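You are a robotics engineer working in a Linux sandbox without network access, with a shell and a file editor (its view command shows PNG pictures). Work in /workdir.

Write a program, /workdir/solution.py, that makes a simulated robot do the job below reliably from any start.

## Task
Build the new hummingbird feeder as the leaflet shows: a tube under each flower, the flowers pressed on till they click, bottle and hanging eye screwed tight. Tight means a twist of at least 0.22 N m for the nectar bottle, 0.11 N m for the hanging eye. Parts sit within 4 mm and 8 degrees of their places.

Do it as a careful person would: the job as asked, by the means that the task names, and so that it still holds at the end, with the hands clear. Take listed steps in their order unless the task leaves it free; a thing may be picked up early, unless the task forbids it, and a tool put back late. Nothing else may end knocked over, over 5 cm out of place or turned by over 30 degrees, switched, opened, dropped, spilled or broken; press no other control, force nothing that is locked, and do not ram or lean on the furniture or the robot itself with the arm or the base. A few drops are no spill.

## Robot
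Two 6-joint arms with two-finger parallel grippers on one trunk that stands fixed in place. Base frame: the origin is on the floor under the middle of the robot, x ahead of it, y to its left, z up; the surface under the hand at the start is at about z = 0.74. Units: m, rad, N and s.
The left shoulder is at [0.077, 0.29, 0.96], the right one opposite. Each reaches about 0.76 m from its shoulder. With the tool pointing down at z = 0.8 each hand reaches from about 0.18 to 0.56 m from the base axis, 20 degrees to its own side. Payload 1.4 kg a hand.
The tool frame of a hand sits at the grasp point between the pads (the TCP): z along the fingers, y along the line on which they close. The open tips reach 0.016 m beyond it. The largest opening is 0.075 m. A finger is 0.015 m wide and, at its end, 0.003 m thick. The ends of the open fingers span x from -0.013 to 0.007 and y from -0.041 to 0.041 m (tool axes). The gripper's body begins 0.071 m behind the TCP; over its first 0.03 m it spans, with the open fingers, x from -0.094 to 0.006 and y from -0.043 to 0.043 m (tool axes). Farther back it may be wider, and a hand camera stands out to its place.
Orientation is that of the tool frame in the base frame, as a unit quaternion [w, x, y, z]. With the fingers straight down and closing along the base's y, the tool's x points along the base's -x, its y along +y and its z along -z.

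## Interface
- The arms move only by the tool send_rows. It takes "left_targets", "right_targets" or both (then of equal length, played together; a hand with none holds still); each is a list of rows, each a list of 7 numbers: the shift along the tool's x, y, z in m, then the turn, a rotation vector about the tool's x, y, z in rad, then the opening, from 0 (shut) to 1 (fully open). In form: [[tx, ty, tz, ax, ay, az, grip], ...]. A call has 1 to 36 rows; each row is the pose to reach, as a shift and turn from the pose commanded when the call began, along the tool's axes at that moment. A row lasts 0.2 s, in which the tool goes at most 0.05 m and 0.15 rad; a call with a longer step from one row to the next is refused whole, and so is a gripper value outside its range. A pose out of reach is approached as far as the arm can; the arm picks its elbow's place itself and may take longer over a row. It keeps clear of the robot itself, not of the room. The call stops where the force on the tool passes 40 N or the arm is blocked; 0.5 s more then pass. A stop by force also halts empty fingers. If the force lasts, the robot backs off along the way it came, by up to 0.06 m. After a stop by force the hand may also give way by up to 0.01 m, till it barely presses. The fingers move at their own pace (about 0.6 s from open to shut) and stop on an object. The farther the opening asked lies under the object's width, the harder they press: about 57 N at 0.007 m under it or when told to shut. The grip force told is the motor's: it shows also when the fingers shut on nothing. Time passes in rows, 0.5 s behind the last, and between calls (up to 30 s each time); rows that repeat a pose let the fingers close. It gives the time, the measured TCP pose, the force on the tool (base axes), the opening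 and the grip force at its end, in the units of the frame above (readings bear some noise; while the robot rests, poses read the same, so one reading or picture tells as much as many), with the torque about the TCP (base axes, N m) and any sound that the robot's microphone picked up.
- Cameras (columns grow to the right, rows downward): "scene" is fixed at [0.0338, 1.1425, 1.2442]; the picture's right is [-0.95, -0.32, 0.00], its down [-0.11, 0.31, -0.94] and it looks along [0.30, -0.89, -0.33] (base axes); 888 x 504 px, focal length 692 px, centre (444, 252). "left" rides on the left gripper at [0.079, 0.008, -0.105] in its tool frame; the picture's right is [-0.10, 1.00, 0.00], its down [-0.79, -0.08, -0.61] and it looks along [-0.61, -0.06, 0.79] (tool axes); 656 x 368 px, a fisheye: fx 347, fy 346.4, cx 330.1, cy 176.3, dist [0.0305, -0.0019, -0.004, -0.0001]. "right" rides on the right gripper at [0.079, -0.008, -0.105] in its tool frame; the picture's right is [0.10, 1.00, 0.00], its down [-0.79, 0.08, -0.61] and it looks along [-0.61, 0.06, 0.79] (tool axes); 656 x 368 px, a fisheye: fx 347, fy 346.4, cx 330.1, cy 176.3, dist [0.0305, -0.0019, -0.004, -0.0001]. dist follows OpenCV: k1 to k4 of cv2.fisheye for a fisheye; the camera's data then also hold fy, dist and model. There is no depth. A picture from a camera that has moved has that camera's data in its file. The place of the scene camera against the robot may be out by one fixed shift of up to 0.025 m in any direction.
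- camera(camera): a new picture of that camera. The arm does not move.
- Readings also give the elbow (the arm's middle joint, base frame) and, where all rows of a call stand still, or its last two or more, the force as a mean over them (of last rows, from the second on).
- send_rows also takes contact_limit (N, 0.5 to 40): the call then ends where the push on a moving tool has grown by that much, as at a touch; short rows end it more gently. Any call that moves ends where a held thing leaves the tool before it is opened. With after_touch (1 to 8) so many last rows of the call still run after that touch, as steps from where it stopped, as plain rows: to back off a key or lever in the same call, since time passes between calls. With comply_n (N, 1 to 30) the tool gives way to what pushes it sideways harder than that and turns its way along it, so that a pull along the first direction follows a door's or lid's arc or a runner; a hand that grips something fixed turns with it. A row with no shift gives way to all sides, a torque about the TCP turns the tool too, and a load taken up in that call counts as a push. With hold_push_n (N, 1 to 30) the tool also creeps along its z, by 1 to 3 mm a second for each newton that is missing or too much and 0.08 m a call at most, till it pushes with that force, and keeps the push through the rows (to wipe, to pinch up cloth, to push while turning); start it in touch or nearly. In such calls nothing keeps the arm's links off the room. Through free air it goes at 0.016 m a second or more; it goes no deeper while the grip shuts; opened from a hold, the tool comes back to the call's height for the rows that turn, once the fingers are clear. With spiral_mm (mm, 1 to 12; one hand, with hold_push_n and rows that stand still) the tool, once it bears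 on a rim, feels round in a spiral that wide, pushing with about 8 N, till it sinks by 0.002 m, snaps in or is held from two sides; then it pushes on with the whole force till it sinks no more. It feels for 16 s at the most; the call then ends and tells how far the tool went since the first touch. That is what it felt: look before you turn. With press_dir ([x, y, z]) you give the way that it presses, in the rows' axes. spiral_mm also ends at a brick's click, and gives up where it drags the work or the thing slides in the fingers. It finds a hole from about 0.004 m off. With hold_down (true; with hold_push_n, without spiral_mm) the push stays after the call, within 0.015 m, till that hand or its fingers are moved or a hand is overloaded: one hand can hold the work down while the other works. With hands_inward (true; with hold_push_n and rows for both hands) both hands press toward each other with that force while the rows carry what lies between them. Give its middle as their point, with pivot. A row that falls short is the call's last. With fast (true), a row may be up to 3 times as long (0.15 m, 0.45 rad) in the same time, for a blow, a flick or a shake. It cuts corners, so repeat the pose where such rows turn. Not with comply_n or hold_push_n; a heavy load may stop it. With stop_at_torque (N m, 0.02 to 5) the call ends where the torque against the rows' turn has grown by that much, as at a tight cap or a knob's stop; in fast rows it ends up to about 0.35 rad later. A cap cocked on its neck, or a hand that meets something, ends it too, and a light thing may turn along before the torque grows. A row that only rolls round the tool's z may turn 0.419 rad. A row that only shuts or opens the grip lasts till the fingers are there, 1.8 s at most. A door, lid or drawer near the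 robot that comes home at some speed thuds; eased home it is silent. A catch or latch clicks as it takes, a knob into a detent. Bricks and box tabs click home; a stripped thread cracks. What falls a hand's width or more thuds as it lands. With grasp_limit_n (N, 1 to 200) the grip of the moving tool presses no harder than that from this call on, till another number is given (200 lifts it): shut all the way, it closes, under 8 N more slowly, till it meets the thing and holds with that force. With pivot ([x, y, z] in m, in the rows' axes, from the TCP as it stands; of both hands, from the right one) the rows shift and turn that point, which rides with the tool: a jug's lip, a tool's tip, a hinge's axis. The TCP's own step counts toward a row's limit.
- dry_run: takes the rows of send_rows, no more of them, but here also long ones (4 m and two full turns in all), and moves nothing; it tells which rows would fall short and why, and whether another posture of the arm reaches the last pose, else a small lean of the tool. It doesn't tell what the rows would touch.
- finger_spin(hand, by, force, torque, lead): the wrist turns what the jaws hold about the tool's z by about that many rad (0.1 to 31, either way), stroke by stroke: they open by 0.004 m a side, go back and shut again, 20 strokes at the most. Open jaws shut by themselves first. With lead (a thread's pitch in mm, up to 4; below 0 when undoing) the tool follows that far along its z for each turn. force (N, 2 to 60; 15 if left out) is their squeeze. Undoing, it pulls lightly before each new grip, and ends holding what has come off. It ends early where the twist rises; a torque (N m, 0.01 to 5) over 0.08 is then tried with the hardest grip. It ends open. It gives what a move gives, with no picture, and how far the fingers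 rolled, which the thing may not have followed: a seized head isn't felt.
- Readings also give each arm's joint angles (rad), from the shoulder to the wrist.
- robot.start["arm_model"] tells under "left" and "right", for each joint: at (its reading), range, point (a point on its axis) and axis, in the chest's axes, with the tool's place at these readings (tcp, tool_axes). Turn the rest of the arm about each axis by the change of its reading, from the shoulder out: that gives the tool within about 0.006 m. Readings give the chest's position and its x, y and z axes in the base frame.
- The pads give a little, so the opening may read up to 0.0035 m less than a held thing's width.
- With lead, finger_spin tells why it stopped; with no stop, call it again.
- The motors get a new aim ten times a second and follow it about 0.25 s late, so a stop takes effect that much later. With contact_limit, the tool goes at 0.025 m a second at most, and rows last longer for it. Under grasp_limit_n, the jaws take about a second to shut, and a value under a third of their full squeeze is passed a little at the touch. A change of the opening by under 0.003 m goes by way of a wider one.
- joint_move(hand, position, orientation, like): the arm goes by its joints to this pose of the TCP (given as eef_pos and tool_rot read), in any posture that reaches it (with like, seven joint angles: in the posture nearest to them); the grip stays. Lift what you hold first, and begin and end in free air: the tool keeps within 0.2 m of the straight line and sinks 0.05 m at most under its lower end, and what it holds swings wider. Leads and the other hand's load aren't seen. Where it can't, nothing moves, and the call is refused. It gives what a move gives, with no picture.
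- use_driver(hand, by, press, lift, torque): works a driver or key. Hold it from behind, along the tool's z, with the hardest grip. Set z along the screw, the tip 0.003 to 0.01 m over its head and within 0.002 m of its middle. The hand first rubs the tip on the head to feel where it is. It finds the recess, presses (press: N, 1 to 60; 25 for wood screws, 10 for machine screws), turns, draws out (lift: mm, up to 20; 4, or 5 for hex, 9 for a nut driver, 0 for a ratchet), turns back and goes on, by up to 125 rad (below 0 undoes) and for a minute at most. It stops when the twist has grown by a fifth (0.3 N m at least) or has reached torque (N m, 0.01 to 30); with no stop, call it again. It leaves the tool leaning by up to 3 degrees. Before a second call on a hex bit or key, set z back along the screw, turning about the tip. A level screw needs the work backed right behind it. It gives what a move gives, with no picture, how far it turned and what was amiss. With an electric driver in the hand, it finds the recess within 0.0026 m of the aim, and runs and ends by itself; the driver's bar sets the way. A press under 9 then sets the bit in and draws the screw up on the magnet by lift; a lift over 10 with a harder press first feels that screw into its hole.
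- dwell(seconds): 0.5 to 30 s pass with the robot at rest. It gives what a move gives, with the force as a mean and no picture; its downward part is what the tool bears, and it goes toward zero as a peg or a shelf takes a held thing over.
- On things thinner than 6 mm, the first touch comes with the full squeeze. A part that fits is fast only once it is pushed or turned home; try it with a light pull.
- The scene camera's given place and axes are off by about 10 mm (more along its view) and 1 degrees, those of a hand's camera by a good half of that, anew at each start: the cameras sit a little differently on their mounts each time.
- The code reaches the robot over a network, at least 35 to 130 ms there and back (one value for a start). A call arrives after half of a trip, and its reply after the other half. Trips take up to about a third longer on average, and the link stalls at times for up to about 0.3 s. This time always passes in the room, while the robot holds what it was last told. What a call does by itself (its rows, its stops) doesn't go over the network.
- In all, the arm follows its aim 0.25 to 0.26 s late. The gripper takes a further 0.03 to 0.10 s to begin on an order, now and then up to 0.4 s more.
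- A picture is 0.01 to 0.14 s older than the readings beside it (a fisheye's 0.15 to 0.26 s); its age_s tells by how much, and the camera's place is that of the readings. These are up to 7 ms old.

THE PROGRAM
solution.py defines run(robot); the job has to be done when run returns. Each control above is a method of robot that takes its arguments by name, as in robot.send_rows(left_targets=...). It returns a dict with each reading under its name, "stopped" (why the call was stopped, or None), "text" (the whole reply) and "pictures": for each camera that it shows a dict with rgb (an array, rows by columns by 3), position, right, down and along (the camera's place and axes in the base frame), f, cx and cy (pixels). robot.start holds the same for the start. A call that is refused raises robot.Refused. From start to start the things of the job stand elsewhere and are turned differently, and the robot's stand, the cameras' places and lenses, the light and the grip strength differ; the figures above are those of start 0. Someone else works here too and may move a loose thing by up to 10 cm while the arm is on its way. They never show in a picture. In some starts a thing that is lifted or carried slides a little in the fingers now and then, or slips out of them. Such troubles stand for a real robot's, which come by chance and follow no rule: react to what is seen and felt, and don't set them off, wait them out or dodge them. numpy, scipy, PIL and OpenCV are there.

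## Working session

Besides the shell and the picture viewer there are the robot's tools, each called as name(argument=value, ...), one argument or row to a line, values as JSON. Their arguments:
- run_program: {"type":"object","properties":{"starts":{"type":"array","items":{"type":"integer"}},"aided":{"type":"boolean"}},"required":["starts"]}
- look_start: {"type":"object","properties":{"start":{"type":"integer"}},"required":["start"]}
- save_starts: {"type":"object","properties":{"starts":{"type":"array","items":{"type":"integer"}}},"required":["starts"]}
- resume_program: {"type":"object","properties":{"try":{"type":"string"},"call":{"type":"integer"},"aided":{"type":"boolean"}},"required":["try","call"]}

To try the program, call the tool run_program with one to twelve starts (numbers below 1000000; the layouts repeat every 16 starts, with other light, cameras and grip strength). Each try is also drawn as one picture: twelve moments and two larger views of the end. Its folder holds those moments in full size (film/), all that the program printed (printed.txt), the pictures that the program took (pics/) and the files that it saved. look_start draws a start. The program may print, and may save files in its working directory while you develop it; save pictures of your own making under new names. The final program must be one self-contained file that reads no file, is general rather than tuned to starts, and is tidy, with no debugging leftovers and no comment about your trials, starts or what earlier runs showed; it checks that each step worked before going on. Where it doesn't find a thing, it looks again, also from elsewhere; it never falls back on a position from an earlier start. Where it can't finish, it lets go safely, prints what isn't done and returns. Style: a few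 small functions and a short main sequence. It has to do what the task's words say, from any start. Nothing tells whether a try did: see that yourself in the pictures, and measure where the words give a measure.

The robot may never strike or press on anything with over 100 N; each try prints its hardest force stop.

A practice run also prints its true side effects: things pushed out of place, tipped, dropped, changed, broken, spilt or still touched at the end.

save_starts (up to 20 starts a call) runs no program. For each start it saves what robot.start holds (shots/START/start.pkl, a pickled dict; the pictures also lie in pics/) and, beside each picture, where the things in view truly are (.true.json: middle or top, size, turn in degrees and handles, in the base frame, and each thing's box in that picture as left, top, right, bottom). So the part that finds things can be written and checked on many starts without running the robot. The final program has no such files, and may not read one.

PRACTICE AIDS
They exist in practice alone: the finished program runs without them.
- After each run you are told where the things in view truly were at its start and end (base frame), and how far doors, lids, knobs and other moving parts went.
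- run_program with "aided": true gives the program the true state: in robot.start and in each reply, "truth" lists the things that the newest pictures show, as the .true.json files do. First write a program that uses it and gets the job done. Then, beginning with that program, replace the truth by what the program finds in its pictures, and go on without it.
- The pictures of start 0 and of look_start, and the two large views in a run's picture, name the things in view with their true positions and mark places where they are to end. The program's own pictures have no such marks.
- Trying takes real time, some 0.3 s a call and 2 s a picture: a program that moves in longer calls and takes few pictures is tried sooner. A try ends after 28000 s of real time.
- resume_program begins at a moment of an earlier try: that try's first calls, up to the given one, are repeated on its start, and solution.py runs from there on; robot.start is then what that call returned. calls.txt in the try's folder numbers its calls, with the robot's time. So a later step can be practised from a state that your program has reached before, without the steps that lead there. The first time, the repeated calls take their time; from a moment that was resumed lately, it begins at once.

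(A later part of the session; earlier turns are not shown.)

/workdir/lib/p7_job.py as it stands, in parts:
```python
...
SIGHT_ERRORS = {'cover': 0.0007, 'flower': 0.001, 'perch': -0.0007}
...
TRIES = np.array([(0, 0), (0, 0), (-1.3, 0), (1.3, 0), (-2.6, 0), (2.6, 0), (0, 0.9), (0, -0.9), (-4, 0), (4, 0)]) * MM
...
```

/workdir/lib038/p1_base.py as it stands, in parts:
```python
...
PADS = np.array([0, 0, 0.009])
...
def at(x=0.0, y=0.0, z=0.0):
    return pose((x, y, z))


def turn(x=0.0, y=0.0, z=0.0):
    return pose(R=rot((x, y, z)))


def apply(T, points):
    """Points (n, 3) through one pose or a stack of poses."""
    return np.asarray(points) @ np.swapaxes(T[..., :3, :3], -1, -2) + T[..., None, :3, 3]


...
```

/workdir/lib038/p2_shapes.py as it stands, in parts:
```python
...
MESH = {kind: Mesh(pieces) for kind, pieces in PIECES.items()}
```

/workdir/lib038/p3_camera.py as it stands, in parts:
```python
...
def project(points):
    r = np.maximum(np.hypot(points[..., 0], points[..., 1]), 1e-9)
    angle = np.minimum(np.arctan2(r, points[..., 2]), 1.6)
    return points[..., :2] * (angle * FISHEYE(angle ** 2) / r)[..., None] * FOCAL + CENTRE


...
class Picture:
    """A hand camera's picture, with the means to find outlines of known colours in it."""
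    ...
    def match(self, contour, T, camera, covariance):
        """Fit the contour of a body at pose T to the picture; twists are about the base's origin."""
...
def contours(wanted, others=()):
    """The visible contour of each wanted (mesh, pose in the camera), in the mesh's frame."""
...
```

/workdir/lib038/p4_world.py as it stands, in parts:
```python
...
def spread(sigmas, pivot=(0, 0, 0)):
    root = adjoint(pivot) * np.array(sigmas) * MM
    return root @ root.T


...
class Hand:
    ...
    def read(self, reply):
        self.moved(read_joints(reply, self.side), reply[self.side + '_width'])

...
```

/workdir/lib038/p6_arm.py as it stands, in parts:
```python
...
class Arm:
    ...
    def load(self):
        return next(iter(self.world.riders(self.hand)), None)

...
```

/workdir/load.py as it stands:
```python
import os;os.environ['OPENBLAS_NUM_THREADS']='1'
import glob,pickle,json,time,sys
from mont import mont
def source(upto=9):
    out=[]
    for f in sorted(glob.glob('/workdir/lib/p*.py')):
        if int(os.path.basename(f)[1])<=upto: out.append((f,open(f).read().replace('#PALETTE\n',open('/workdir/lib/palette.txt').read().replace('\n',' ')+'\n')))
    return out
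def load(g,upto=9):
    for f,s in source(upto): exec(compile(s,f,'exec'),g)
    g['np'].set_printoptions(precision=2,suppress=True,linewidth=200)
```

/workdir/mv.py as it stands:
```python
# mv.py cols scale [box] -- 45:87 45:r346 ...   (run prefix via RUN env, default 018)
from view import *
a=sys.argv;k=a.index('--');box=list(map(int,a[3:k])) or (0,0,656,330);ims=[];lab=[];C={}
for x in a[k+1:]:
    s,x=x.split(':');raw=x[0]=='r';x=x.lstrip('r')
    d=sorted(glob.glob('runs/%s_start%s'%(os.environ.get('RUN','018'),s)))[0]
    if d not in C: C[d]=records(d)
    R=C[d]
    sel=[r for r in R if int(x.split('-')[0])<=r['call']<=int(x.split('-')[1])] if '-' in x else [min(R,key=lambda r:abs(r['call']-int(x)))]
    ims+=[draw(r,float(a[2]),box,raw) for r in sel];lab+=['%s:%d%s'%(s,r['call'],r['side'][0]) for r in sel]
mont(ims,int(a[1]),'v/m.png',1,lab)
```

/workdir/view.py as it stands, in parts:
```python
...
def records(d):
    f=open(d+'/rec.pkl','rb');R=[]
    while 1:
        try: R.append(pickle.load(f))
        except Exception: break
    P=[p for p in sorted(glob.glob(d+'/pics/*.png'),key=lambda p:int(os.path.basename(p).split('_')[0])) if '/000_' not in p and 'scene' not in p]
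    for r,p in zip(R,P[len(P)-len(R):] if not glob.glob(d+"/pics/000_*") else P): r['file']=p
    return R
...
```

```bash
cd /workdir && cat lib/p5_plan.py
```

```text
# ---------------------------------------------------------------- planning

ALL_ROUND = np.arange(24) * pi / 12
TILTS = np.radians([*range(-49, 50, 7), 51.5, 53, 54.5, 56.5])
# With the elbow bent less than this (rad), the hand does not keep still.
STEADY_ELBOW = 0.72
# The lowest corners of the camera and the palm.
BODY_CORNERS = np.array([(x, y * sign, z) for sign in (1, -1)
                         for x, y, z in ((106, 20, -124), (90, 20, -103), (-94, 43, -62), (6, 43, -68))]) * MM
# From the camera along z to what the fingertips hold.
SIGHT_LINE = at(0.0795, 0, -0.1055) @ turn(y=-0.53)
# The robot's own plate and shoulders.
ROBOT = np.array([*product(np.linspace(0.09, 0.15, 6), np.arange(-0.45, 0.46, 0.01), (0.81, 0.835, 0.86)),
                  *[(x + dx, y + dy, z) for x, y, _ in SHOULDER.values()
                    for dx, dy in arc(0.068) for z in np.arange(0.87, 1.1, 0.02)]])

# How a part is held: the height on its axis, the directions in which the pads may close,
# its width there (mm), and a cost for a hold that is only second best.
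HOLDS = {
    'basin': [(57, ALL_ROUND, 18, 0)],
    'cover': [(14.5, ALL_ROUND, 37.6, 0)],
    'tube': [(27, ALL_ROUND, 14.3, 0)],
    'flower': [(14, np.arange(10) * pi / 5, 30, 0), (14, (np.arange(10) + 0.5) * pi / 5, 31, 0.5)],
    'perch': [(37, (pi / 2, -pi / 2), 56, 0), (36, (0, pi), 7.7, 3)],
    'ring': [(3, ALL_ROUND, 35.5, 0)],
    'bottle': [(72, ALL_ROUND, 56, 0)],
    'moat': [(21, ALL_ROUND, 51.5, 0)],
    'eye': [(26, (pi / 2, -pi / 2), 5, 0), (26, (0, pi), 28, 0.25)],
}
# By how much the pads may stay short of a far part's middle, and above it.
SHORTFALLS = [(0, 0), *product((0.006, 0.009, 0.012), (0, 0.0025))]
Grasp = namedtuple('Grasp', 'T width tilt short cost')
Goals = namedtuple('Goals', 'poses costs depth')
Plan = namedtuple('Plan', 'cost body side grasp opening goals')
# The tool's pose about the point that it holds, for each tilt.
APPROACHES = np.array([turn(y=-tilt) @ DOWN @ at(0.001 - 0.003 * np.sin(tilt), 0, -PADS[2]) for tilt in TILTS])


def unknown_dots(world):
    """A steep hill over every large place far back where neither bare table nor a known thing has shown."""
    unknown = cv2.morphologyEx(1 - world.bare, cv2.MORPH_CLOSE, np.ones((5, 5))) & (1 - footprints(world.things(), 0.02))
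    unknown = cv2.morphologyEx(unknown, cv2.MORPH_OPEN, np.ones((11, 11)))
    unknown[(MAP_POINTS[..., 0] < 0.5) | (abs(MAP_POINTS[..., 1]) > 0.52)] = 0
    height = cv2.distanceTransform(unknown, cv2.DIST_L2, 3) * CELL * 3
    return (MAP_POINTS + height[..., None] * [0, 0, 1])[(height > 0) & (height < 0.3)][::3]


def footprints(bodies, margin):
    taken = np.zeros(MAP_CELLS, np.uint8)
    for body in bodies:
        cells = ((body.dots()[:, :2] - MAP_CORNER) / CELL).round().astype(int)
        taken[tuple(np.clip(cells, 0, np.array(MAP_CELLS) - 1).T)] = 1
    return (cv2.distanceTransform(1 - taken, cv2.DIST_L2, 3) * CELL <= margin).astype(np.uint8)


def obstacles(world, moving=None):
    """Dots on everything but what the hands hold, the thing that is to be moved and what rides on it."""
    fixed = [body for body in world.things() + [body for body in world.vanished if world.lacks(body.kind)]
             if not isinstance(body.parent, Hand) and not (moving and moving in (body, body.parent))]
    return np.vstack([ROBOT, unknown_dots(world), *[body.dots() for body in fixed]]).astype('f', order='F')


def tip_corners(opening):
    return np.array([(x, y * (opening / 2 + 0.003), 0.016) for x, y in product((0.006, -0.005), (1, -1))])


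def seen_from(T, dots):
    return T[:3, :3].T.astype('f') @ dots.T - (T[:3, 3] @ T[:3, :3]).astype('f')[:, None]


def hand_gap(T, opening, dots):
    """The gap between the dots and the fingers, palm and camera of a hand at T, as far as it matters."""
    x, y, z = seen_from(T, dots)
    near = (abs(y) < 0.09) & (z < 0.04) & (z - x < 0.055) & ((x < 0.035) | (z < -0.07))
    x, y, z = x[near], abs(y[near]), z[near]
    outer = opening / 2 + np.maximum(0.0057 - 0.17 * z, 0.0035 - 0.375 * z)
    fingers = x - 0.006, z - 0.016, -0.06 - z, 0.7 * (z - x - 0.021), opening / 2 - 0.01 - y, y - outer
    palm = x - 0.009, -0.1 - x, z + 0.06, -0.25 - z, y - 0.053
    camera = x - 0.108, -x, z + 0.1, -0.17 - z, 0.79 * x + 0.61 * z - 0.0078, y - 0.028
    return min(reduce(np.maximum, sides).min(initial=0.04) for sides in (fingers, palm, camera))


def load_gap(T, mesh, dots):
    x, y, z = seen_from(T, dots)
    return np.max([np.hypot(x, y) - mesh.girth, -z, z - 2 * mesh.middle[2]], 0).min()


def clearance(hand, T, opening, dots, load=None):
    """The gap between a hand at T, with its load, and the dots, the table and the zone that the robot keeps out of."""
    gaps = [hand_gap(T, opening, dots) + hand.world.leeway, apply(T, BODY_CORNERS)[:, 2].min() - TABLE_Z,
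            12 * (apply(T, tip_corners(opening))[:, 2].min() - TABLE_Z + 0.001)]
    if T[0, 3] < 0.33 and slack(hand.joints_for(T)) > 0:
        gaps.append(hand_gap(forward(hand.side, hand.joints_for(T)), opening, ROBOT) - 0.016)
    if load:
        gaps.append(load_gap(T @ load.T, load.mesh, dots))
    return min(gaps)


def crowding(gap):
    return np.inf if gap < 0.001 else 3 * max(1 - gap / 0.012, 0) ** 2


def blindness(T, dots):
    """A cost for a pose in which something stands between the camera and the fingertips."""
    x, y, z = seen_from(T @ SIGHT_LINE, dots)
    return 5 * ((np.hypot(x, y) < 0.01) & (z > 0) & (z < 0.115)).any()


def holds(kind, T, rough):
    """Where the pads may close on a part at pose T: point, direction, width and cost. Rough holds take it any way round."""
    for height, directions, width, cost in HOLDS[kind]:
        for direction in np.c_[np.cos(directions), np.sin(directions)] @ T[:3, :2].T:
            yield apply(T, [[0, 0, height * MM]])[0], direction, width * MM, cost
    middle = apply(T, [MESH[kind].middle])[0]
    for direction in np.c_[arc(1), np.zeros(24)] if rough else ():
        extent = (apply(T, MESH[kind].corners) - middle) @ direction
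        if np.ptp(extent) < 0.064:
            yield middle + direction * (extent.min() + extent.max()) / 2, direction, np.ptp(extent), 4


def grasps(kind, T, far=False):
    """Tool poses that hold a part at pose T, with the pads as level as the floor demands; for a far part, poorer ones too."""
    floor = max(apply(T, MESH[kind].corners)[:, 2].min(), TABLE_Z)
    shortfalls = SHORTFALLS if far else SHORTFALLS[:1]
    for (point, (x, y, z), width, cost), (short, high) in product(holds(kind, T, far and abs(T[2, 2]) < 0.5), shortfalls):
        slope = np.clip((point[2] - floor - 0.008) / (width / 2 + 0.012), 0.2, 0.55)
        if abs(z) < slope and short < 0.0065 + 0.19 * width:
            steep, cost = TILTS > (0.7 if short else -pi), cost + 2 * abs(z) + (125 * short) ** 2 + 250 * high
            tools = at(*point) @ turn(z=np.arctan2(-x, y)) @ at(-short, 0, high) @ turn(x=np.arcsin(z)) @ APPROACHES[steep]
            tools[:, 2, 3] += np.maximum(floor + 0.001 - apply(tools, tip_corners(width + 0.012))[..., 2].min(1), 0)
            yield from (Grasp(tool, width, tilt, short, cost) for tool, tilt in zip(tools, TILTS[steep]))


def backed_off(T, distance):
    return at(*unit([0, 0, 1] - T[:3, 2]) * distance) @ T


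def shoulder_distance(xy):
    return min(norm(xy - shoulder[:2]) for shoulder in SHOULDER.values())


def strain(hand, T, reserve=0.0):
    """A cost that grows near the arm's limits and is endless beyond them; a reserve keeps the elbow bent by that much more."""
    q = hand.joints_for(T)
    stretch = np.interp(q[..., 2] - reserve, (0.22, 0.42, 0.7, 0.9), (8, 3, 0.3, 0))
    cost = 0.1 * q[..., 5] ** 2 + np.maximum(0.3 - slack(q), 0) * 2 + stretch
    return np.where((slack(q) > 0.06) & (q[..., 2] > 0.42), cost, np.inf)


def distrust(hand, T):
    """A cost near the poses in which things have gone wrong."""
    scale = np.array([0.6, 0.6, 0.6, 0.06])
    return sum(1.2 * np.exp(-(((T - setback) / scale) ** 2).sum((-1, -2))) for setback in hand.setbacks)


def awkwardness(hand, T, depth=0):
    """The cost of working at a pose; to set a part into a seat that deep, the camera must look down and the elbow be bent."""
    tilt = np.arctan2(-T[..., 2, 0], -T[..., 2, 2])
    cost = (tilt - 0.15) ** 2 + distrust(hand, T)
    if not depth:
        return cost + strain(hand, T) + np.minimum(0.2 * strain(hand, at(z=0.02) @ T), 1)
    return cost + np.maximum(strain(hand, T), strain(hand, at(z=depth + 0.008) @ T, 0.22)) + 10 * np.maximum(abs(tilt) - 0.6, 0)


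def cheapest(plans):
    return min(filter(None, plans), key=lambda plan: plan[0], default=None)


def easiest_place(hand, places, costs, width, dots, limit=np.inf):
    """The cost and index of the best of some tool poses at which to let go, if it is under the limit."""
    best = limit, None
    for k in np.argsort(costs)[:40]:
        if costs[k] < best[0] - 0.05:
            higher = dots[dots[:, 2] > apply(places[k], tip_corners(width))[:, 2].min() + 0.005]
            gap = min(clearance(hand, at(z=0.007) @ places[k], width + 0.01, dots), clearance(hand, places[k], width + 0.01, higher))
            best = cheapest([best, (costs[k] + crowding(2 * gap) + blindness(at(z=0.007) @ places[k], dots), k)])
    return best


def easiest_goal(world, hand, body, goals):
    """The index of the goal to which the hand best takes what it holds, or None."""
    places = goals.poses @ inv(body.T)
    costs = awkwardness(hand, places, goals.depth) + goals.costs
    return easiest_place(hand, places, costs, hand.width, obstacles(world, body))[1]


def approach(hand, grasp, dots):
    """The cost of getting the fingers round a part among its neighbours, and the best opening for it."""
    best = np.inf, None
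    for spare, risk in ((0.032, -0.1), (0.019, 0), (0.013, 0.6), (0.009, 2), (0.006, 4)):
        if risk < best[0] and (risk >= 0 or grasp.width < 0.015):
            gap = clearance(hand, grasp.T, grasp.width + spare, dots)
            best = cheapest([best, (crowding(gap) + risk, grasp.width + spare)])
            if gap < -spare / 2:
                break
    if best[1] is None or slack(stretched(hand, backed_off(grasp.T, 0.045))) < 0:
        return np.inf, None
    on_the_way = max(crowding(clearance(hand, backed_off(grasp.T, way), best[1], dots)) for way in (0.02, 0.045))
    return best[0] + on_the_way + blindness(grasp.T, dots), best[1]


def plan_transfer(world, body, start, goals, dots):
    """The easiest arm and grasp for moving a part from a pose to one of the goals."""
    far = shoulder_distance(start[:2, 3]) > (0.62 if lean(start) < 0.5 else 0.48) and not goals.depth
    best, options = Plan(np.inf, *[None] * 5), list(grasps(body.kind, start, far))
    picks = np.reshape([grasp.T for grasp in options], (-1, 4, 4))
    for hand in world.hands.values() if len(picks) and len(goals.poses) else ():
        costs = awkwardness(hand, picks) + [grasp.cost for grasp in options]
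        if body.kind == 'tube':
            costs += 5 * (hand.joints_for(picks)[:, 2] < STEADY_ELBOW + 0.06)
        if body.kind == 'perch' and goals.depth and lean(start) > 0.5:
            costs += 5  # Held that way, its stem does not show.
        usable = np.flatnonzero(costs < best.cost)
        places = goals.poses @ inv(start) @ picks[usable, None]
        costs = costs[usable, None] + awkwardness(hand, places, goals.depth) + goals.costs
        for tried, k in enumerate(np.argsort(costs.min(1))):
            if costs[k].min() + 0.02 * tried >= best.cost:
                break
            grasp = options[usable[k]]
            tight, opening = approach(hand, grasp, dots)
            cost, goal = easiest_place(hand, places[k], costs[k] + tight, grasp.width, dots, best.cost)
            if goal is not None:
                best = Plan(cost, body, hand.side, grasp, opening, goals)
    return best if best.body else None


def free_spots(world, body, centre, count, gone=()):
    """Places on the bare table with room around them for the body, once some things are gone; the nearest to a point first."""
    others = [other for other in world.things() if body not in (other, other.parent) and other not in gone]
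    table = cv2.morphologyEx(world.bare | footprints(world.things(), 0.02), cv2.MORPH_CLOSE, np.ones((7, 7)))
    room = cv2.distanceTransform(table, cv2.DIST_L2, 3) * CELL > max(0.75 * body.mesh.girth, 0.07)
    points, spots = MAP_POINTS[room & (footprints(others, max(body.mesh.radius + 0.015, 0.05)) == 0)][:, :2], []
    while len(points) and len(spots) < count:
        spots.append(points[norm(points - centre, axis=1).argmin()])
        points = points[norm(points - spots[-1], axis=1) > 0.08]
    return spots


def table_stops(world, body, centre):
    """Poses in which the part could be left on free places near a point; slim parts stand badly."""
    tilts = (0, pi / 2) if len(KINDS[body.kind].tilts) > 1 else (0,)
    spins = FIVE if lean(body.pose()) > 2.5 else FIVE[:1]
    stops = [(resting(body.kind, tipped(body.kind, tilt, yaw) @ spin, spot),
              2 * norm(spot - centre) + (4 * (not tilt) if body.kind in ('tube', 'perch') else tilt))
             for spot, tilt, yaw, spin in product(free_spots(world, body, centre, 8 - len(spins)), tilts, ALL_ROUND[::2], spins)]
    if not stops:
        raise Hopeless('there is no room on the table')
    return Goals(*map(np.array, zip(*stops)), 0)


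def within_grasp(world, body):
    return bool(plan_transfer(world, body, body.pose(), Goals(body.pose()[None], 0, 0), obstacles(world, body)))


def plan_relay(world, body, goals):
    """The first move of the easiest way to a goal that leads over one or two stops on the table."""
    dots, start = obstacles(world, body), body.pose()
    stops = table_stops(world, body, np.array([0.42, np.clip(start[1, 3], -0.2, 0.2)]))
    for _ in range(2 * within_grasp(world, body)):
        onward = [plan_transfer(world, body, stop, goals, dots) for stop in stops.poses]
        useful = [k for k, plan in enumerate(onward) if plan]
        goals = Goals(stops.poses[useful], stops.costs[useful] + [1 + onward[k].cost for k in useful], 0)
        plan = plan_transfer(world, body, start, goals, dots)
        if plan or not useful:
            return plan
    return None


def turned_about(axis, T, angles):
    """The pose T turned clockwise about the vertical through a point, by each of the angles."""
    return np.array([at(*axis) @ turn(z=-angle) @ at(*-axis) for angle in angles]) @ T


def sweep(hand, axis, T):
    """How far a hand at T can turn clockwise about the vertical through a point, up to half a turn."""
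    angles = np.linspace(0, 3.1, 32)
    return angles[max(np.cumprod(strain(hand, turned_about(axis, T, angles)) < 0.7).sum() - 1, 0)]


def plan_stroke(world, body):
    """The arm and grasp with which a part on its thread can be turned farthest."""
    plans, axis = [], body.pose()[:3, 3]
    for hand, grasp in product(world.hands.values(), grasps(body.kind, upright(body.pose()))):
        if 0.1 < grasp.tilt < 0.8 and strain(hand, grasp.T) < 0.8 and strain(hand, backed_off(grasp.T, 0.02)) < np.inf:
            cost = 2 * abs(grasp.tilt - 0.24) + grasp.cost + 3 * norm((hand.T - grasp.T)[:3, 3]) + distrust(hand, grasp.T)
            plans.append(Plan(cost - sweep(hand, axis, grasp.T), body, hand.side, grasp, max(grasp.width, 0.028) + 0.019, None))
    return cheapest(plans)


def stretched(hand, T, most=0.5):
    """Joint angles for a pose, with the tool leant outward about its tip by as much as reach demands."""
    axis = np.cross([0, 0, 1], unit((SHOULDER[hand.side] - T[:3, 3]) * [1, 1, 0]))
    for tilt in np.arange(0, most, 0.02):
        q = hand.joints_for(pose(T[:3, 3], rot(axis * tilt) @ T[:3, :3]))
        if slack(q) > 0.025 and q[2] > 0.38:
            return q
    return np.full(6, np.nan)


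def straight(hand, start, end, step):
    """Joint angles along the straight way between two tool poses."""
    shift, spin = end[:3, 3] - start[:3, 3], rotvec(end @ inv(start))
    shares = np.linspace(0, 1, int(max(norm(shift) / step, norm(spin) / 0.09)) + 2)[1:]
    return np.array([stretched(hand, pose(start[:3, 3] + shift * s, rot(spin * s) @ start[:3, :3])) for s in shares])


def raised(hand, T, height):
    """Joint angles for the pose lifted to a height, and drawn in toward the shoulder if reach demands."""
    inward = unit((SHOULDER[hand.side] - T[:3, 3]) * [1, 1, 0])
    for draw in np.arange(0, 0.45, 0.01):
        q = stretched(hand, at(*inward[:2] * draw, max(height - T[2, 3], 0)) @ T, min(0.05 + 5 * draw, 0.8))
        if slack(q) > 0 and q[2] > min(0.38 + 6 * (height - T[2, 3]), 0.7):
            break
    return q


def paced(corners):
    """Joint angles a row apart along straight ways between the corners; a stretched arm goes more slowly."""
    path = [corners[0]]
    for corner in corners[1:]:
        rows = 2
        while rows > 1:
            step = 0.085 * np.clip((path[-1][2] - 0.15) / 0.75, 0.4, 1)
            rows = int(abs((corner - path[-1]) * [1.3, 1.3, 1, 1, 1, 0.7]).max() / step) + 1
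            path.append(path[-1] + (corner - path[-1]) / rows)


def plan_route(world, hand, end, opening, load):
    """The lowest way up, across and down that keeps the hand and its load well clear of everything."""
    dots, best = obstacles(world, load), (-np.inf, None)
    ends = [(T[:3, 3], clearance(hand, T, opening, dots, load)) for T in (hand.T, end)]
    start = hand.true_pose(np.clip(hand.q, Q_LOW + 0.05, Q_HIGH - 0.05))
    for height in min(hand.T[2, 3], end[2, 3]) + np.arange(0, 0.3, 0.025):
        corners = [hand.q, raised(hand, start, height), raised(hand, end, height), stretched(hand, end)]
        if np.isnan(corners).any():
            continue
        path = paced(corners)
        margin = min(clearance(hand, T, opening, dots, load)
                     - min(0.02, *[gap + 0.15 * norm(T[:3, 3] - p) - 0.003 for p, gap in ends])
                     for T in map(hand.true_pose, path))
        best = max(best, (margin, path), key=lambda pair: pair[0])
        if margin > 0:
            break
    return best[1]
```

```bash
cd /workdir && cat > hb.py <<'E'
from view import *
import re,collections
load(globals())
np.set_printoptions(precision=2,suppress=True,linewidth=150)
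O=collections.defaultdict(list);COL=[]
for d in sorted(glob.glob('runs/'+sys.argv[1])):
    R=records(d);L=open(d+'/log.txt').read().splitlines();spans=[];cur=None
    for l in L:
        if not l[:1].isdigit(): continue
        c=int(l.split()[0])
        if 'PICK' in l: kind=re.search(r'PICK (\w+)',l).group(1);cur=None
        if 'held w' in l: cur=c
        if cur and re.search('after|lies|MISHAP|stroke|REFIT|down',l): spans.append((cur,c-1,kind));cur=None
    for a,b,kind in spans:
        T0=None
        for r in R:
            if a<=r['call']<=b:
                t=[(norm(apply(T,[MESH[k].middle])[0]-r['hand'][:3,3]),n) for n,(k,T,s,i) in enumerate(r['B']) if k==kind]
                if not t: continue
                n=min(t)[1];T=r['B'][n][1]
                if T0 is None: T0=inv(r['hand'])@T
                v=inv(r['cam']);P=Picture(cv2.imread(r['file'])[:,:,::-1]);row=[]
                others=[(MESH[k],v@X) for j,(k,X,_,_) in enumerate(r['B']) if j!=n]+[(MESH['plate'],v)]
                for X in (r['hand']@T0, at(z=.008)@r['hand']@T0, r['hand']@at(*PADS)@turn(y=.25)@at(*-PADS)@T0):
                    c,=contours([(MESH[kind],v@X)],others)
                    if len(c.points)<12: row+=[np.nan]*2;continue
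                    m=P.match(c,X,r['cam'],spread((.3,.3,.3,6,8,6),r['hand'][:3,3]))
                    row+=[m.quality,2*m.quality-m.strict_quality]
                    if kind=='tube' and len(row)==2:
                        px=(project(apply(v@X,c.points))-2.5*c.normals+.5).astype(int);COL.append(P.shade[px[:,1],px[:,0]])
                O[kind].append((d[5:],r['call'],row))
pickle.dump((dict(O),COL),open('hb_%s.pkl'%sys.argv[2],'wb'))
E
(python hb.py "038_*" a & python hb.py "037_*" b; wait); cat > hb2.py <<'E'
import pickle,numpy as np
np.set_printoptions(precision=2,suppress=True,linewidth=150)
A,B=[pickle.load(open(f'hb_{x}.pkl','rb'))[0] for x in 'ab']
for k in A:
    v=A[k]+B[k];r=np.array([x[2] for x in v])
    print(k,len(v))
    for j,n in enumerate(['q','blind']): print('  ',n,'true',np.nanpercentile(r[:,j],[0,.5,2,10,50]),'slid',np.nanpercentile(r[:,2+j],[10,50,90,99]),'swung',np.nanpercentile(r[:,4+j],[10,50,90,99]))
    print('  ',[(v[i][0][9:],v[i][1],round(r[i,1],2)) for i in np.argsort(r[:,1])[:7]])
E
python hb2.py | sed 's/np.float64//g'
```

```text
cover 154
   q true [0.46 0.5  0.53 0.6  0.71] slid [0.07 0.1  0.13 0.15] swung [0.08 0.11 0.16 0.19]
   blind true [0.5  0.53 0.55 0.63 0.73] slid [0.1  0.15 0.19 0.22] swung [0.12 0.15 0.2  0.23]
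   [('132', 45, (0.5)), ('132', 54, (0.54)), ('132', 48, (0.54)), ('132', 55, (0.55)), ('132', 51, (0.57)), ('96', 63, (0.57)), ('96', 46, (0.59))]
tube 626
   q true [0.4  0.43 0.49 0.62 0.81] slid [0.21 0.3  0.38 0.43] swung [0.43 0.56 0.68 0.76]
   blind true [0.55 0.59 0.62 0.74 0.84] slid [0.26 0.35 0.45 0.54] swung [0.49 0.6  0.73 0.81]
   [('116', 260, (0.55)), ('123', 94, (0.56)), ('107', 98, (0.59)), ('87', 202, (0.59)), ('107', 99, (0.59)), ('123', 188, (0.59)), ('107', 102, (0.59))]
flower 656
   q true [0.55 0.59 0.72 0.82 0.87] slid [0.1  0.15 0.2  0.25] swung [0.36 0.44 0.5  0.54]
   blind true [0.55 0.59 0.75 0.83 0.88] slid [0.15 0.23 0.31 0.37] swung [0.38 0.45 0.51 0.55]
   [('104', 677, (0.55)), ('104', 680, (0.55)), ('104', 678, (0.55)), ('104', 675, (0.58)), ('131', 392, (0.63)), ('115', 458, (0.63)), ('115', 461, (0.67))]
perch 527
   q true [0.63 0.71 0.77 0.85 0.91] slid [0.22 0.28 0.37 0.47] swung [0.68 0.74 0.8  0.85]
   blind true [0.7  0.73 0.78 0.85 0.91] slid [0.26 0.37 0.5  0.6 ] swung [0.69 0.76 0.83 0.87]
   [('96', 695, (0.7)), ('96', 659, (0.72)), ('96', 687, (0.73)), ('96', 688, (0.73)), ('96', 692, (0.74)), ('107', 533, (0.76)), ('98', 492, (0.77))]
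basin 38
   q true [0.13 0.14 0.16 0.22 0.74] slid [0.09 0.11 0.15 0.2 ] swung [0.09 0.13 0.17 0.18]
   blind true [0.2  0.2  0.21 0.26 0.78] slid [0.12 0.15 0.21 0.25] swung [0.13 0.18 0.22 0.26]
   [('94', 48, (0.2)), ('115', 737, (0.21)), ('102', 523, (0.24)), ('98', 231, (0.26)), ('111', 82, (0.26)), ('131', 256, (0.27)), ('95', 87, (0.28))]
ring 106
   q true [0.6  0.61 0.61 0.65 0.71] slid [0.14 0.19 0.23 0.26] swung [0.16 0.23 0.29 0.33]
   blind true [0.61 0.61 0.62 0.66 0.72] slid [0.24 0.34 0.4  0.45] swung [0.2  0.27 0.35 0.39]
   [('108', 550, (0.61)), ('108', 547, (0.61)), ('108', 558, (0.62)), ('123', 577, (0.62)), ('108', 552, (0.64)), ('108', 553, (0.64)), ('109', 609, (0.64))]
bottle 116
   q true [0.58 0.59 0.61 0.7  0.81] slid [0.22 0.3  0.35 0.38] swung [0.21 0.28 0.32 0.36]
   blind true [0.63 0.68 0.73 0.75 0.83] slid [0.28 0.35 0.4  0.43] swung [0.25 0.32 0.38 0.42]
   [('98', 620, (0.63)), ('86', 599, (0.72)), ('96', 751, (0.73)), ('131', 233, (0.73)), ('99', 496, (0.74)), ('85', 585, (0.74)), ('123', 485, (0.74))]
moat 103
   q true [0.17 0.32 0.46 0.52 0.58] slid [0.08 0.11 0.15 0.18] swung [0.19 0.22 0.27 0.35]
   blind true [0.22 0.41 0.6  0.62 0.66] slid [0.12 0.17 0.21 0.27] swung [0.25 0.29 0.35 0.37]
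   [('106', 1056, (0.22)), ('109', 752, (0.59)), ('107', 882, (0.6)), ('96', 895, (0.6)), ('109', 755, (0.61)), ('109', 756, (0.61)), ('108', 727, (0.61))]
eye 113
   q true [0.36 0.37 0.43 0.53 0.68] slid [0.22 0.31 0.4  0.48] swung [0.44 0.49 0.58 0.77]
   blind true [0.4  0.41 0.48 0.58 0.7 ] slid [0.25 0.35 0.45 0.52] swung [0.47 0.53 0.66 0.78]
   [('107', 921, (0.4)), ('107', 926, (0.42)), ('107', 924, (0.48)), ('123', 785, (0.48)), ('107', 923, (0.48)), ('123', 783, (0.53)), ('123', 782, (0.53))]
```

```bash
cd /workdir && awk '$1>=229 && $1<=520' runs/038_start106/log.txt | grep -v "down 14" | cut -c1-110 | awk 'NR<=26 || NR>44'; RUN=038 python mv.py 8 4 295 55 360 115 -- 106:235-310
```

```text
229 t356   width 12.6
231 t358   held w 12.6 [21.8 0.2 29.4] q0.58
231 t358 FIT [524.4 -150.2] right tilt 43 r485 q3 1.75 q5 -0.6 q6 -0.7
244 t380   aimed [2.8 -0.2 25.1] 0.5 7.5 q0.67
246 t382   touched [4.7 1.7 21.3] [-2.6 -3.2]
257 t404   aimed [1.2 0.9 22.4] 2.3 9.2 q0.67
259 t406   touched [1.7 -0.2 21.3] [-0.4 -1.5]
269 t427   aimed [1.2 0.2 23.3] 3.9 9.7 q0.68
271 t429   touched [1.1 -0.3 21.2] [-0.2 -1.1]
281 t450   aimed [1.5 0.3 21.5] 3.2 2.3 q0.68
283 t452   touched [0.7 -0.5 21.2] [0.1 -0.9]
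293 t472   aimed [1.4 -0.3 23.2] 0.0 22.2 q0.69
295 t474   touched [0.4 1.0 21.5] [-0.7 0.2]
306 t496   aimed [1.3 0.0 21.3] 1.8 5.0 q0.64
308 t498   touched [-0.4 -1.5 21.1] [1.0 -0.4]
318 t518   aimed [2.0 -0.6 24.3] 0.9 19.1 q0.63
320 t521   touched [-1.1 -1.8 21.3] [1.4 0.1]
330 t541   aimed [1.9 0.5 24.7] 2.7 29.9 q0.65
332 t543   touched [1.1 -0.6 21.5] [-0.0 -1.2]
340 t556   aimed [0.7 0.0 24.0] 3.8 14.4 q0.68
342 t558   touched [2.2 2.7 21.7] [-2.3 -0.6]
348 t564   aimed [0.7 0.2 23.3] 1.7 11.5 q0.63
350 t567   touched [-0.9 -2.0 21.1] [1.4 -0.2]
351 t569 MISHAP the tube did not go in
364 t595 FIT [526.0 -149.0] right tilt 48 r489 q3 1.31 q5 -0.8 q6 -1.4
372 t604   aimed [0.8 -0.9 23.5] -4.8 7.4 q0.59
456 t729   touched [-0.2 -2.4 21.0] [1.6 0.2]
457 t730 MISHAP the tube did not go in
470 t757 FIT [525.0 -149.0] right tilt 48 r488 q3 1.35 q5 -0.8 q6 -1.4
479 t769   aimed [0.4 -0.4 24.2] 0.4 3.0 q0.57
481 t772   touched [-0.1 -0.4 20.9] [0.2 0.1]
486 t780   aimed [0.5 -0.5 21.9] -2.9 4.3 q0.55
488 t782   touched [4.0 0.4 21.3] [-0.2 -4.0]
492 t787   aimed [0.9 -0.1 22.1] 1.9 9.3 q0.55
494 t789   touched [0.4 1.2 21.3] [-0.8 -0.4]
502 t803   aimed [0.8 0.3 21.9] 3.0 5.0 q0.53
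504 t806   touched [1.0 -0.2 21.1] [0.1 -1.0]
514 t826   aimed [1.3 0.2 23.2] 1.2 13.3 q0.65
516 t828   touched [1.6 1.6 21.4] [-1.1 -1.6]
```

View /workdir/v/m.png

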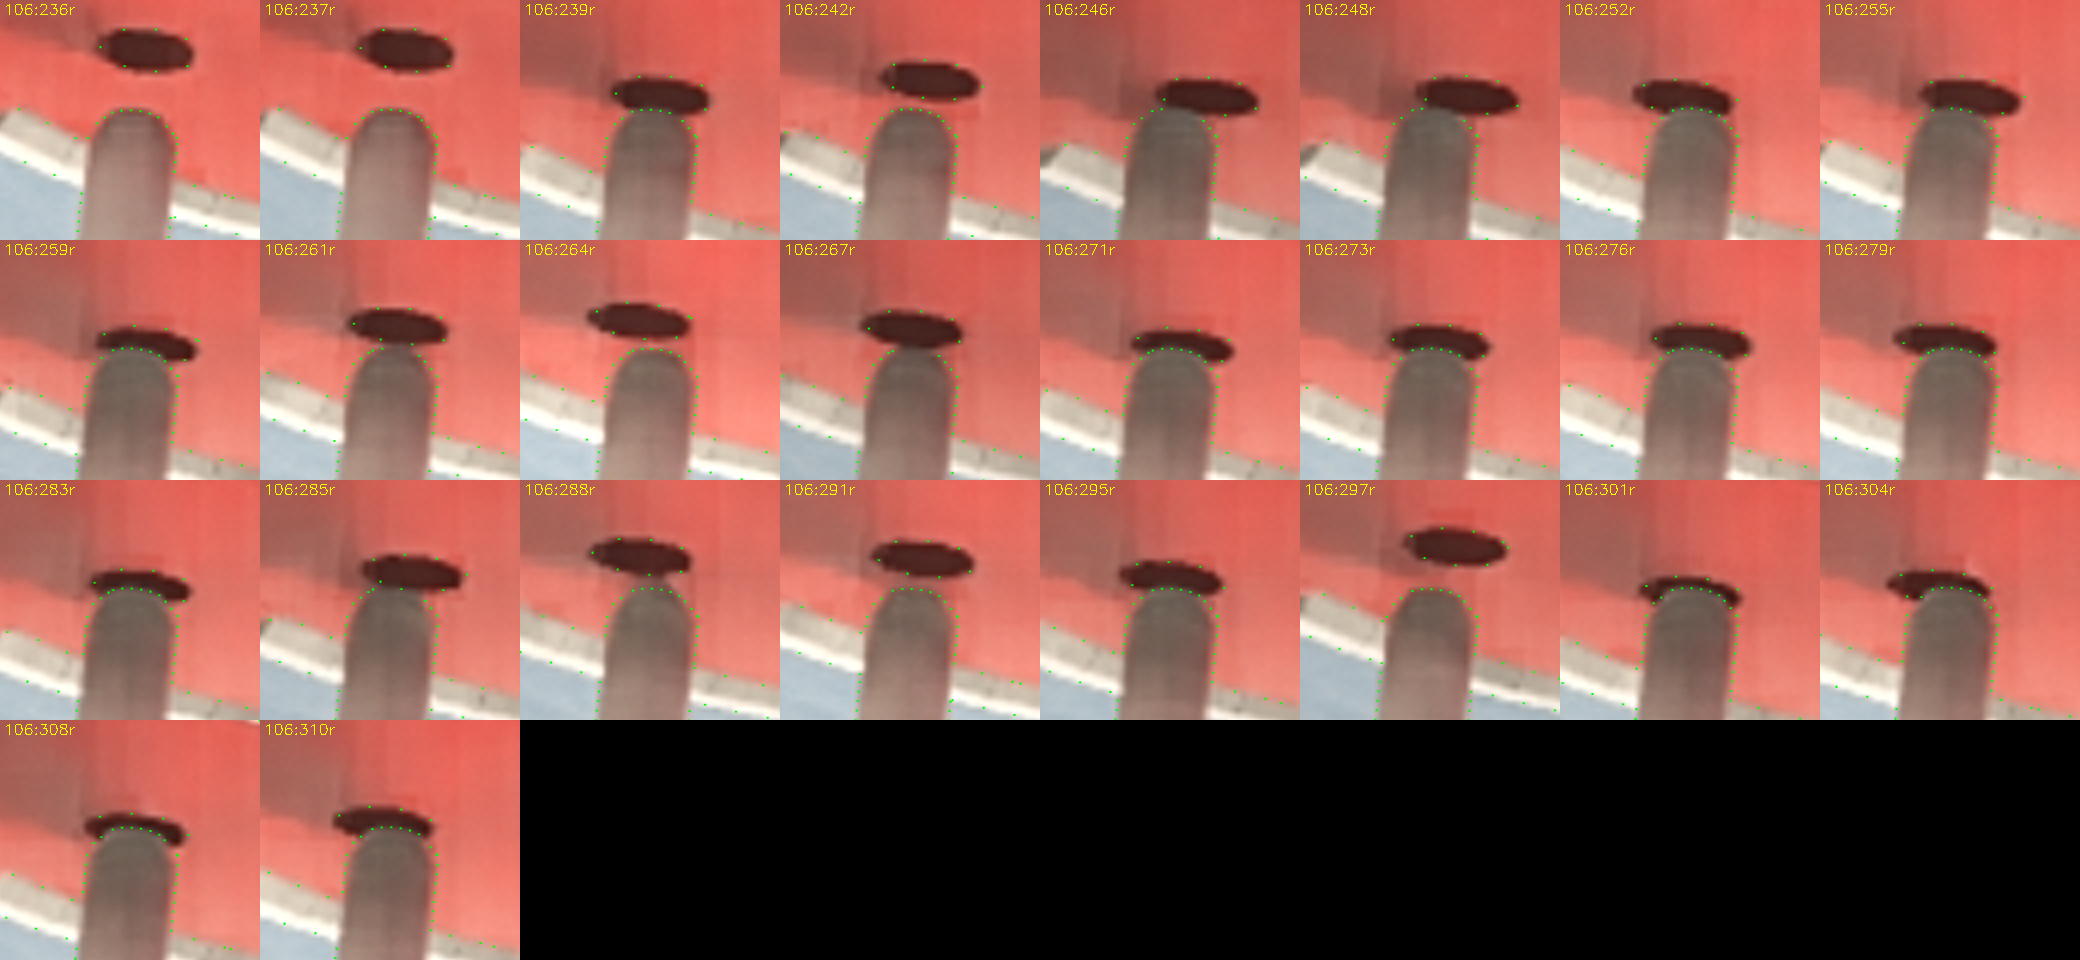

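```bash
cd /workdir && cat > tg.py <<'E'
import glob,re,collections,numpy as np
E=collections.defaultdict(list)
for f in sorted(glob.glob('runs/03[578]*/log.txt')+glob.glob('runs/02[45]*/log.txt')):
    cur=None
    for l in open(f):
        m=re.search(r'PICK (\w+)',l)
        if m: kind=m.group(1)
        m=re.search(r'FIT .* tilt (-?\d+)',l)
        if m: cur=dict(n=f[14:-8]+':'+l.split()[0],tilt=int(m.group(1)),t=[],ok=0);E[kind].append(cur)
        m=re.search(r'touched \[(.*)\] \[(.*)\]',l)
        if m: cur['t'].append((float(m.group(2).split()[0]),float(m.group(2).split()[1]),float(m.group(1).split()[2])))
        if 'after' in l and cur: cur['ok']=1
D=dict(cover=37,tube=20,flower=8.5,perch=14.5,ring=15,bottle=4.5,moat=34.5,eye=3.5)
for k,v in E.items():
    if k not in D: continue
    print(k)
    for a,b in ((-60,-5),(-5,15),(15,28),(28,38),(38,60)):
        s=[e for e in v if a<=e['tilt']<b];g=[t[2]-D[k] for e in s for t in e['t'][:2]]
        if s: print('  ',a,b,len(s),'touches',np.bincount([min(len(e['t']),6) for e in s]),'gap',np.percentile(g,[10,50,90]).round(1) if g else '')
E
python tg.py
```

```text
cover
   -5 15 8 touches [8] gap 
   15 28 11 touches [11] gap 
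   28 38 33 touches [33] gap 
   38 60 7 touches [7] gap 
tube
   -60 -5 26 touches [19  2  1  0  2  0  2] gap [-4.2 -0.1  0.2]
   -5 15 148 touches [138   6   1   0   0   0   3] gap [-5.1 -0.3  0.2]
   15 28 59 touches [53  6] gap [-0.7  0.3  0.4]
   28 38 39 touches [29  9  0  1] gap [0.  0.4 0.9]
   38 60 31 touches [13  5  2  2  0  1  8] gap [0.8 1.3 1.9]
flower
   -60 -5 9 touches [5 1 0 0 0 0 3] gap [-1.2 -0.8  0.1]
   -5 15 191 touches [144  21   2  16   0   2   6] gap [-0.4  0.3  0.9]
   15 28 67 touches [47  9  0  3  1  0  7] gap [-1.4 -0.8  0. ]
   28 38 33 touches [22  7  1  3] gap [-1.4 -0.8  1. ]
   38 60 4 touches [1 1 1 1] gap [-1.5 -1.1 -0.5]
perch
   -60 -5 6 touches [4 2] gap [-0.9 -0.7 -0.5]
   -5 15 191 touches [149  25  10   3   1   0   3] gap [-1.2 -0.3  0. ]
   15 28 44 touches [28  9  3  2  1  0  1] gap [-1.2 -0.7 -0.1]
   28 38 30 touches [19  4  2  0  5] gap [-1.8 -0.6  0.4]
   38 60 1 touches [1] gap 
ring
   -5 15 21 touches [18  3] gap [-1.  -0.8 -0.4]
   15 28 13 touches [6 3 0 3 0 1] gap [-1.5 -0.7 -0.4]
   28 38 12 touches [5 3 0 1 1 2] gap [-2.  -0.6 -0.3]
   38 60 2 touches [2] gap 
bottle
   -60 -5 3 touches [3] gap 
   -5 15 38 touches [38] gap 
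   15 28 7 touches [7] gap 
moat
   -5 15 7 touches [7] gap 
   15 28 18 touches [17  1] gap [0.7 0.7 0.7]
   28 38 18 touches [18] gap 
   38 60 5 touches [4 1] gap [-1.1 -1.1 -1.1]
eye
   -60 -5 2 touches [1 0 0 0 1] gap [-0.2 -0.1 -0. ]
   -5 15 16 touches [15  1] gap [1.2 1.2 1.2]
   15 28 21 touches [20  1] gap [1.1 1.1 1.1]
   28 38 9 touches [8 0 0 1] gap [0.1 0.2 0.4]
```

```bash
cd /workdir && cat > tg2.py <<'E'
from view import *
import re,collections
load(globals())
E=collections.defaultdict(list);num=lambda s:np.array(s.split(),float)
for f in sorted(glob.glob('runs/03[578]*/log.txt')+glob.glob('runs/025*/log.txt')):
    cur=None;R=records(f[:-8]);C=np.array([r['call'] for r in R])
    for l in open(f):
        m=re.search(r'PICK (\w+)',l)
        if m: kind=m.group(1)
        m=re.search(r'FIT .* tilt (-?\d+)',l)
        if m: cur=dict(n=f[14:-8]+':'+l.split()[0],tilt=int(m.group(1)),t=[],ok=None,dr=[np.zeros(2)]);E[kind].append(cur)
        if 'aimed' in l:
            r=R[np.searchsorted(C,int(l.split()[0]),'right')-1];H=r['hand'][:2,:2];U=H/norm(H,axis=0)
            sh=H@(TRIES[len(cur['t'])]+[SIGHT_ERRORS.get(kind,0),0])*1000-np.mean(cur['dr'],0);first=None
        m=re.search(r'down \S+ \[(.*)\]',l)
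        if m and cur: first=num(m.group(1))[:2] if first is None else first
        m=re.search(r'touched \[(.*)\] \[',l)
        if m: o=num(m.group(1));cur['t'].append(np.r_[o[:2]@U,o[2]]);cur['dr'].append(np.clip(o[:2]-sh,-3,3))
        if 'after' in l and cur and first is not None: cur['ok']=(sh+first)@U;cur=None
np.set_printoptions(precision=1,suppress=True,linewidth=170)
for e in sorted(E['tube'],key=lambda e:e['tilt']):
    if e['tilt']>=37: print(e['n'],e['tilt'],'ok',e['ok'],'fail x',np.array([t[0] for t in e['t'] if abs(t[1])<1.6]),'gap %.1f'%(np.mean([t[2] for t in e['t']] or [20])-20))
for a,b in ((-60,-5),(-5,15),(15,28),(28,37),(37,60)):
    s=[e for e in E['tube'] if a<=e['tilt']<b]
    print(a,b,'ok x',np.percentile([e['ok'][0] for e in s if e['ok'] is not None],[5,25,50,75,95]),'fail',np.sort([t[0] for e in s for t in e['t'][:2] if abs(t[1])<1.6]))
E
python tg2.py; python - <<'E'
import json,glob
for t in json.load(open(glob.glob('/workdir/shots/0/pics/*left.true.json')[0])) if 1 else ():
    print(str(t)[:200]);break
E
grep -h -A12 -m1 '"name": ".*tube' shots/0/pics/*scene.true.json | tr -d ' \n' | cut -c1-300
```

```text
65:207 37 ok [ 2.1 -0.7] fail x [] gap 0.4
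82:207 37 ok [ 0.6 -0.1] fail x [] gap 0.0
90:116 37 ok [2.8 0.9] fail x [-3.3] gap 0.9
90:164 37 ok [4.3 0.2] fail x [-3.8 -4.4 -5. ] gap 0.8
115:196 37 ok [ 1.2 -0.2] fail x [] gap 0.0
67:195 38 ok [ 1.3 -0.6] fail x [] gap 0.0
83:192 38 ok [1.8 0. ] fail x [] gap 0.0
98:200 38 ok [ 1.3 -0.4] fail x [] gap 0.0
108:214 38 ok [ 2.2 -0. ] fail x [-2.3] gap 1.4
71:213 42 ok [ 6.  -1.4] fail x [-6.2 -5.7 -6.4] gap 0.9
90:239 42 ok [ 1.8 -0.8] fail x [] gap 0.0
87:202 42 ok [ 1.4 -0.5] fail x [] gap 0.0
103:226 42 ok [ 0.6 -0.1] fail x [] gap 0.0
68:341 43 ok [4.5 0.6] fail x [-3.9 -4.7] gap 0.8
100:148 43 ok [ 2.4 -9.5] fail x [] gap 40.2
100:324 43 ok [ 3.8 -2.6] fail x [] gap 1.9
116:163 43 ok [ 3.  -0.5] fail x [-1.2] gap 1.0
106:231 43 ok None fail x [-0.6 -0.3  0.1 -1.1  1.5  2.1 -0.  -3.4  2.2] gap 1.3
68:141 44 ok None fail x [-5.8 -4.1 -6.  -1.6 -6.1 -1.4 -4.1 -3.9 -6.6  0.4] gap 1.9
84:146 44 ok None fail x [-2.8 -1.3 -2.8 -5.2 -0.2] gap 1.3
132:136 44 ok [ 3.7 -0.5] fail x [-4.1] gap 1.4
132:204 44 ok [ 3.  -0.2] fail x [-5.3] gap 1.2
116:251 45 ok [ 3.2 -0.1] fail x [] gap 0.0
84:259 46 ok None fail x [] gap 0.0
68:258 48 ok [ 5.2 -3.6] fail x [-2.7 -2.2 -2.3] gap 1.2
106:364 48 ok None fail x [-0.2 -1.2  0.2 -2.1  1.4 -0.8  0.7 -2.5  2.4] gap 1.3
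106:470 48 ok [4.8 0.9] fail x [ 0.4 -1.2  0.2 -1.6  0.4  0.1] gap 1.3
116:298 49 ok [ 0.4 -0.9] fail x [] gap 1.5
100:386 50 ok None fail x [-4.6 -6.2 -3.7 -2.8 -6.1 -1.9 -3.9 -3.3 -5.1 -0.6] gap 1.9
84:402 50 ok [ 1.9 -0.1] fail x [] gap 0.0
100:500 51 ok None fail x [-1.3 -1.6  0.3] gap 0.8
100:621 51 ok [-0.4 -1.5] fail x [] gap 0.0
132:266 51 ok [ 1.5 -0.4] fail x [] gap 0.0
-60 -5 ok x [-1.7 -0.9 -0.4 -0.1  0.7] fail [-1.5 -1.4 -1.3 -0.9 -0.8 -0.7 -0.4 -0.4  0.1  0.3  0.3  0.7]
-5 15 ok x [-0.9 -0.2  0.2  0.5  1.1] fail [-5.1 -3.5 -3.3 -3.2 -1.2  0.8  1.7  1.8  2.   2.3  2.5]
15 28 ok x [-1.2 -0.1  0.4  0.8  1.4] fail [-3.9 -3.5 -3.4]
28 37 ok x [-0.3  0.4  0.9  1.7  2.4] fail [-8.9 -3.5 -3.1 -3.1 -2.6 -2.4]
37 60 ok x [0.5 1.4 2.2 3.6 5.1] fail [-6.2 -6.2 -5.8 -5.7 -5.3 -4.7 -4.6 -4.4 -4.1 -4.1 -3.9 -3.8 -3.3 -2.8 -2.7 -2.3 -1.2 -0.6 -0.2  0.4]
time_s
{"time_s":0.0,"things":[{"name":"feederbasin","centre":[0.439,-0.072,0.773],"size":[0.222,0.211,0.065],"yaw":168.0,"tilt":0,"foot_top_z":[0.74,0.805],"box":[394,237,510,293]},{"name":"feedercover","centre":[0.691,0.164,0.751],"size":[0.156,0.15,0.022],"yaw":6.0,"tilt":0,"foot_top_z":[0.74,0.762],"bo
```

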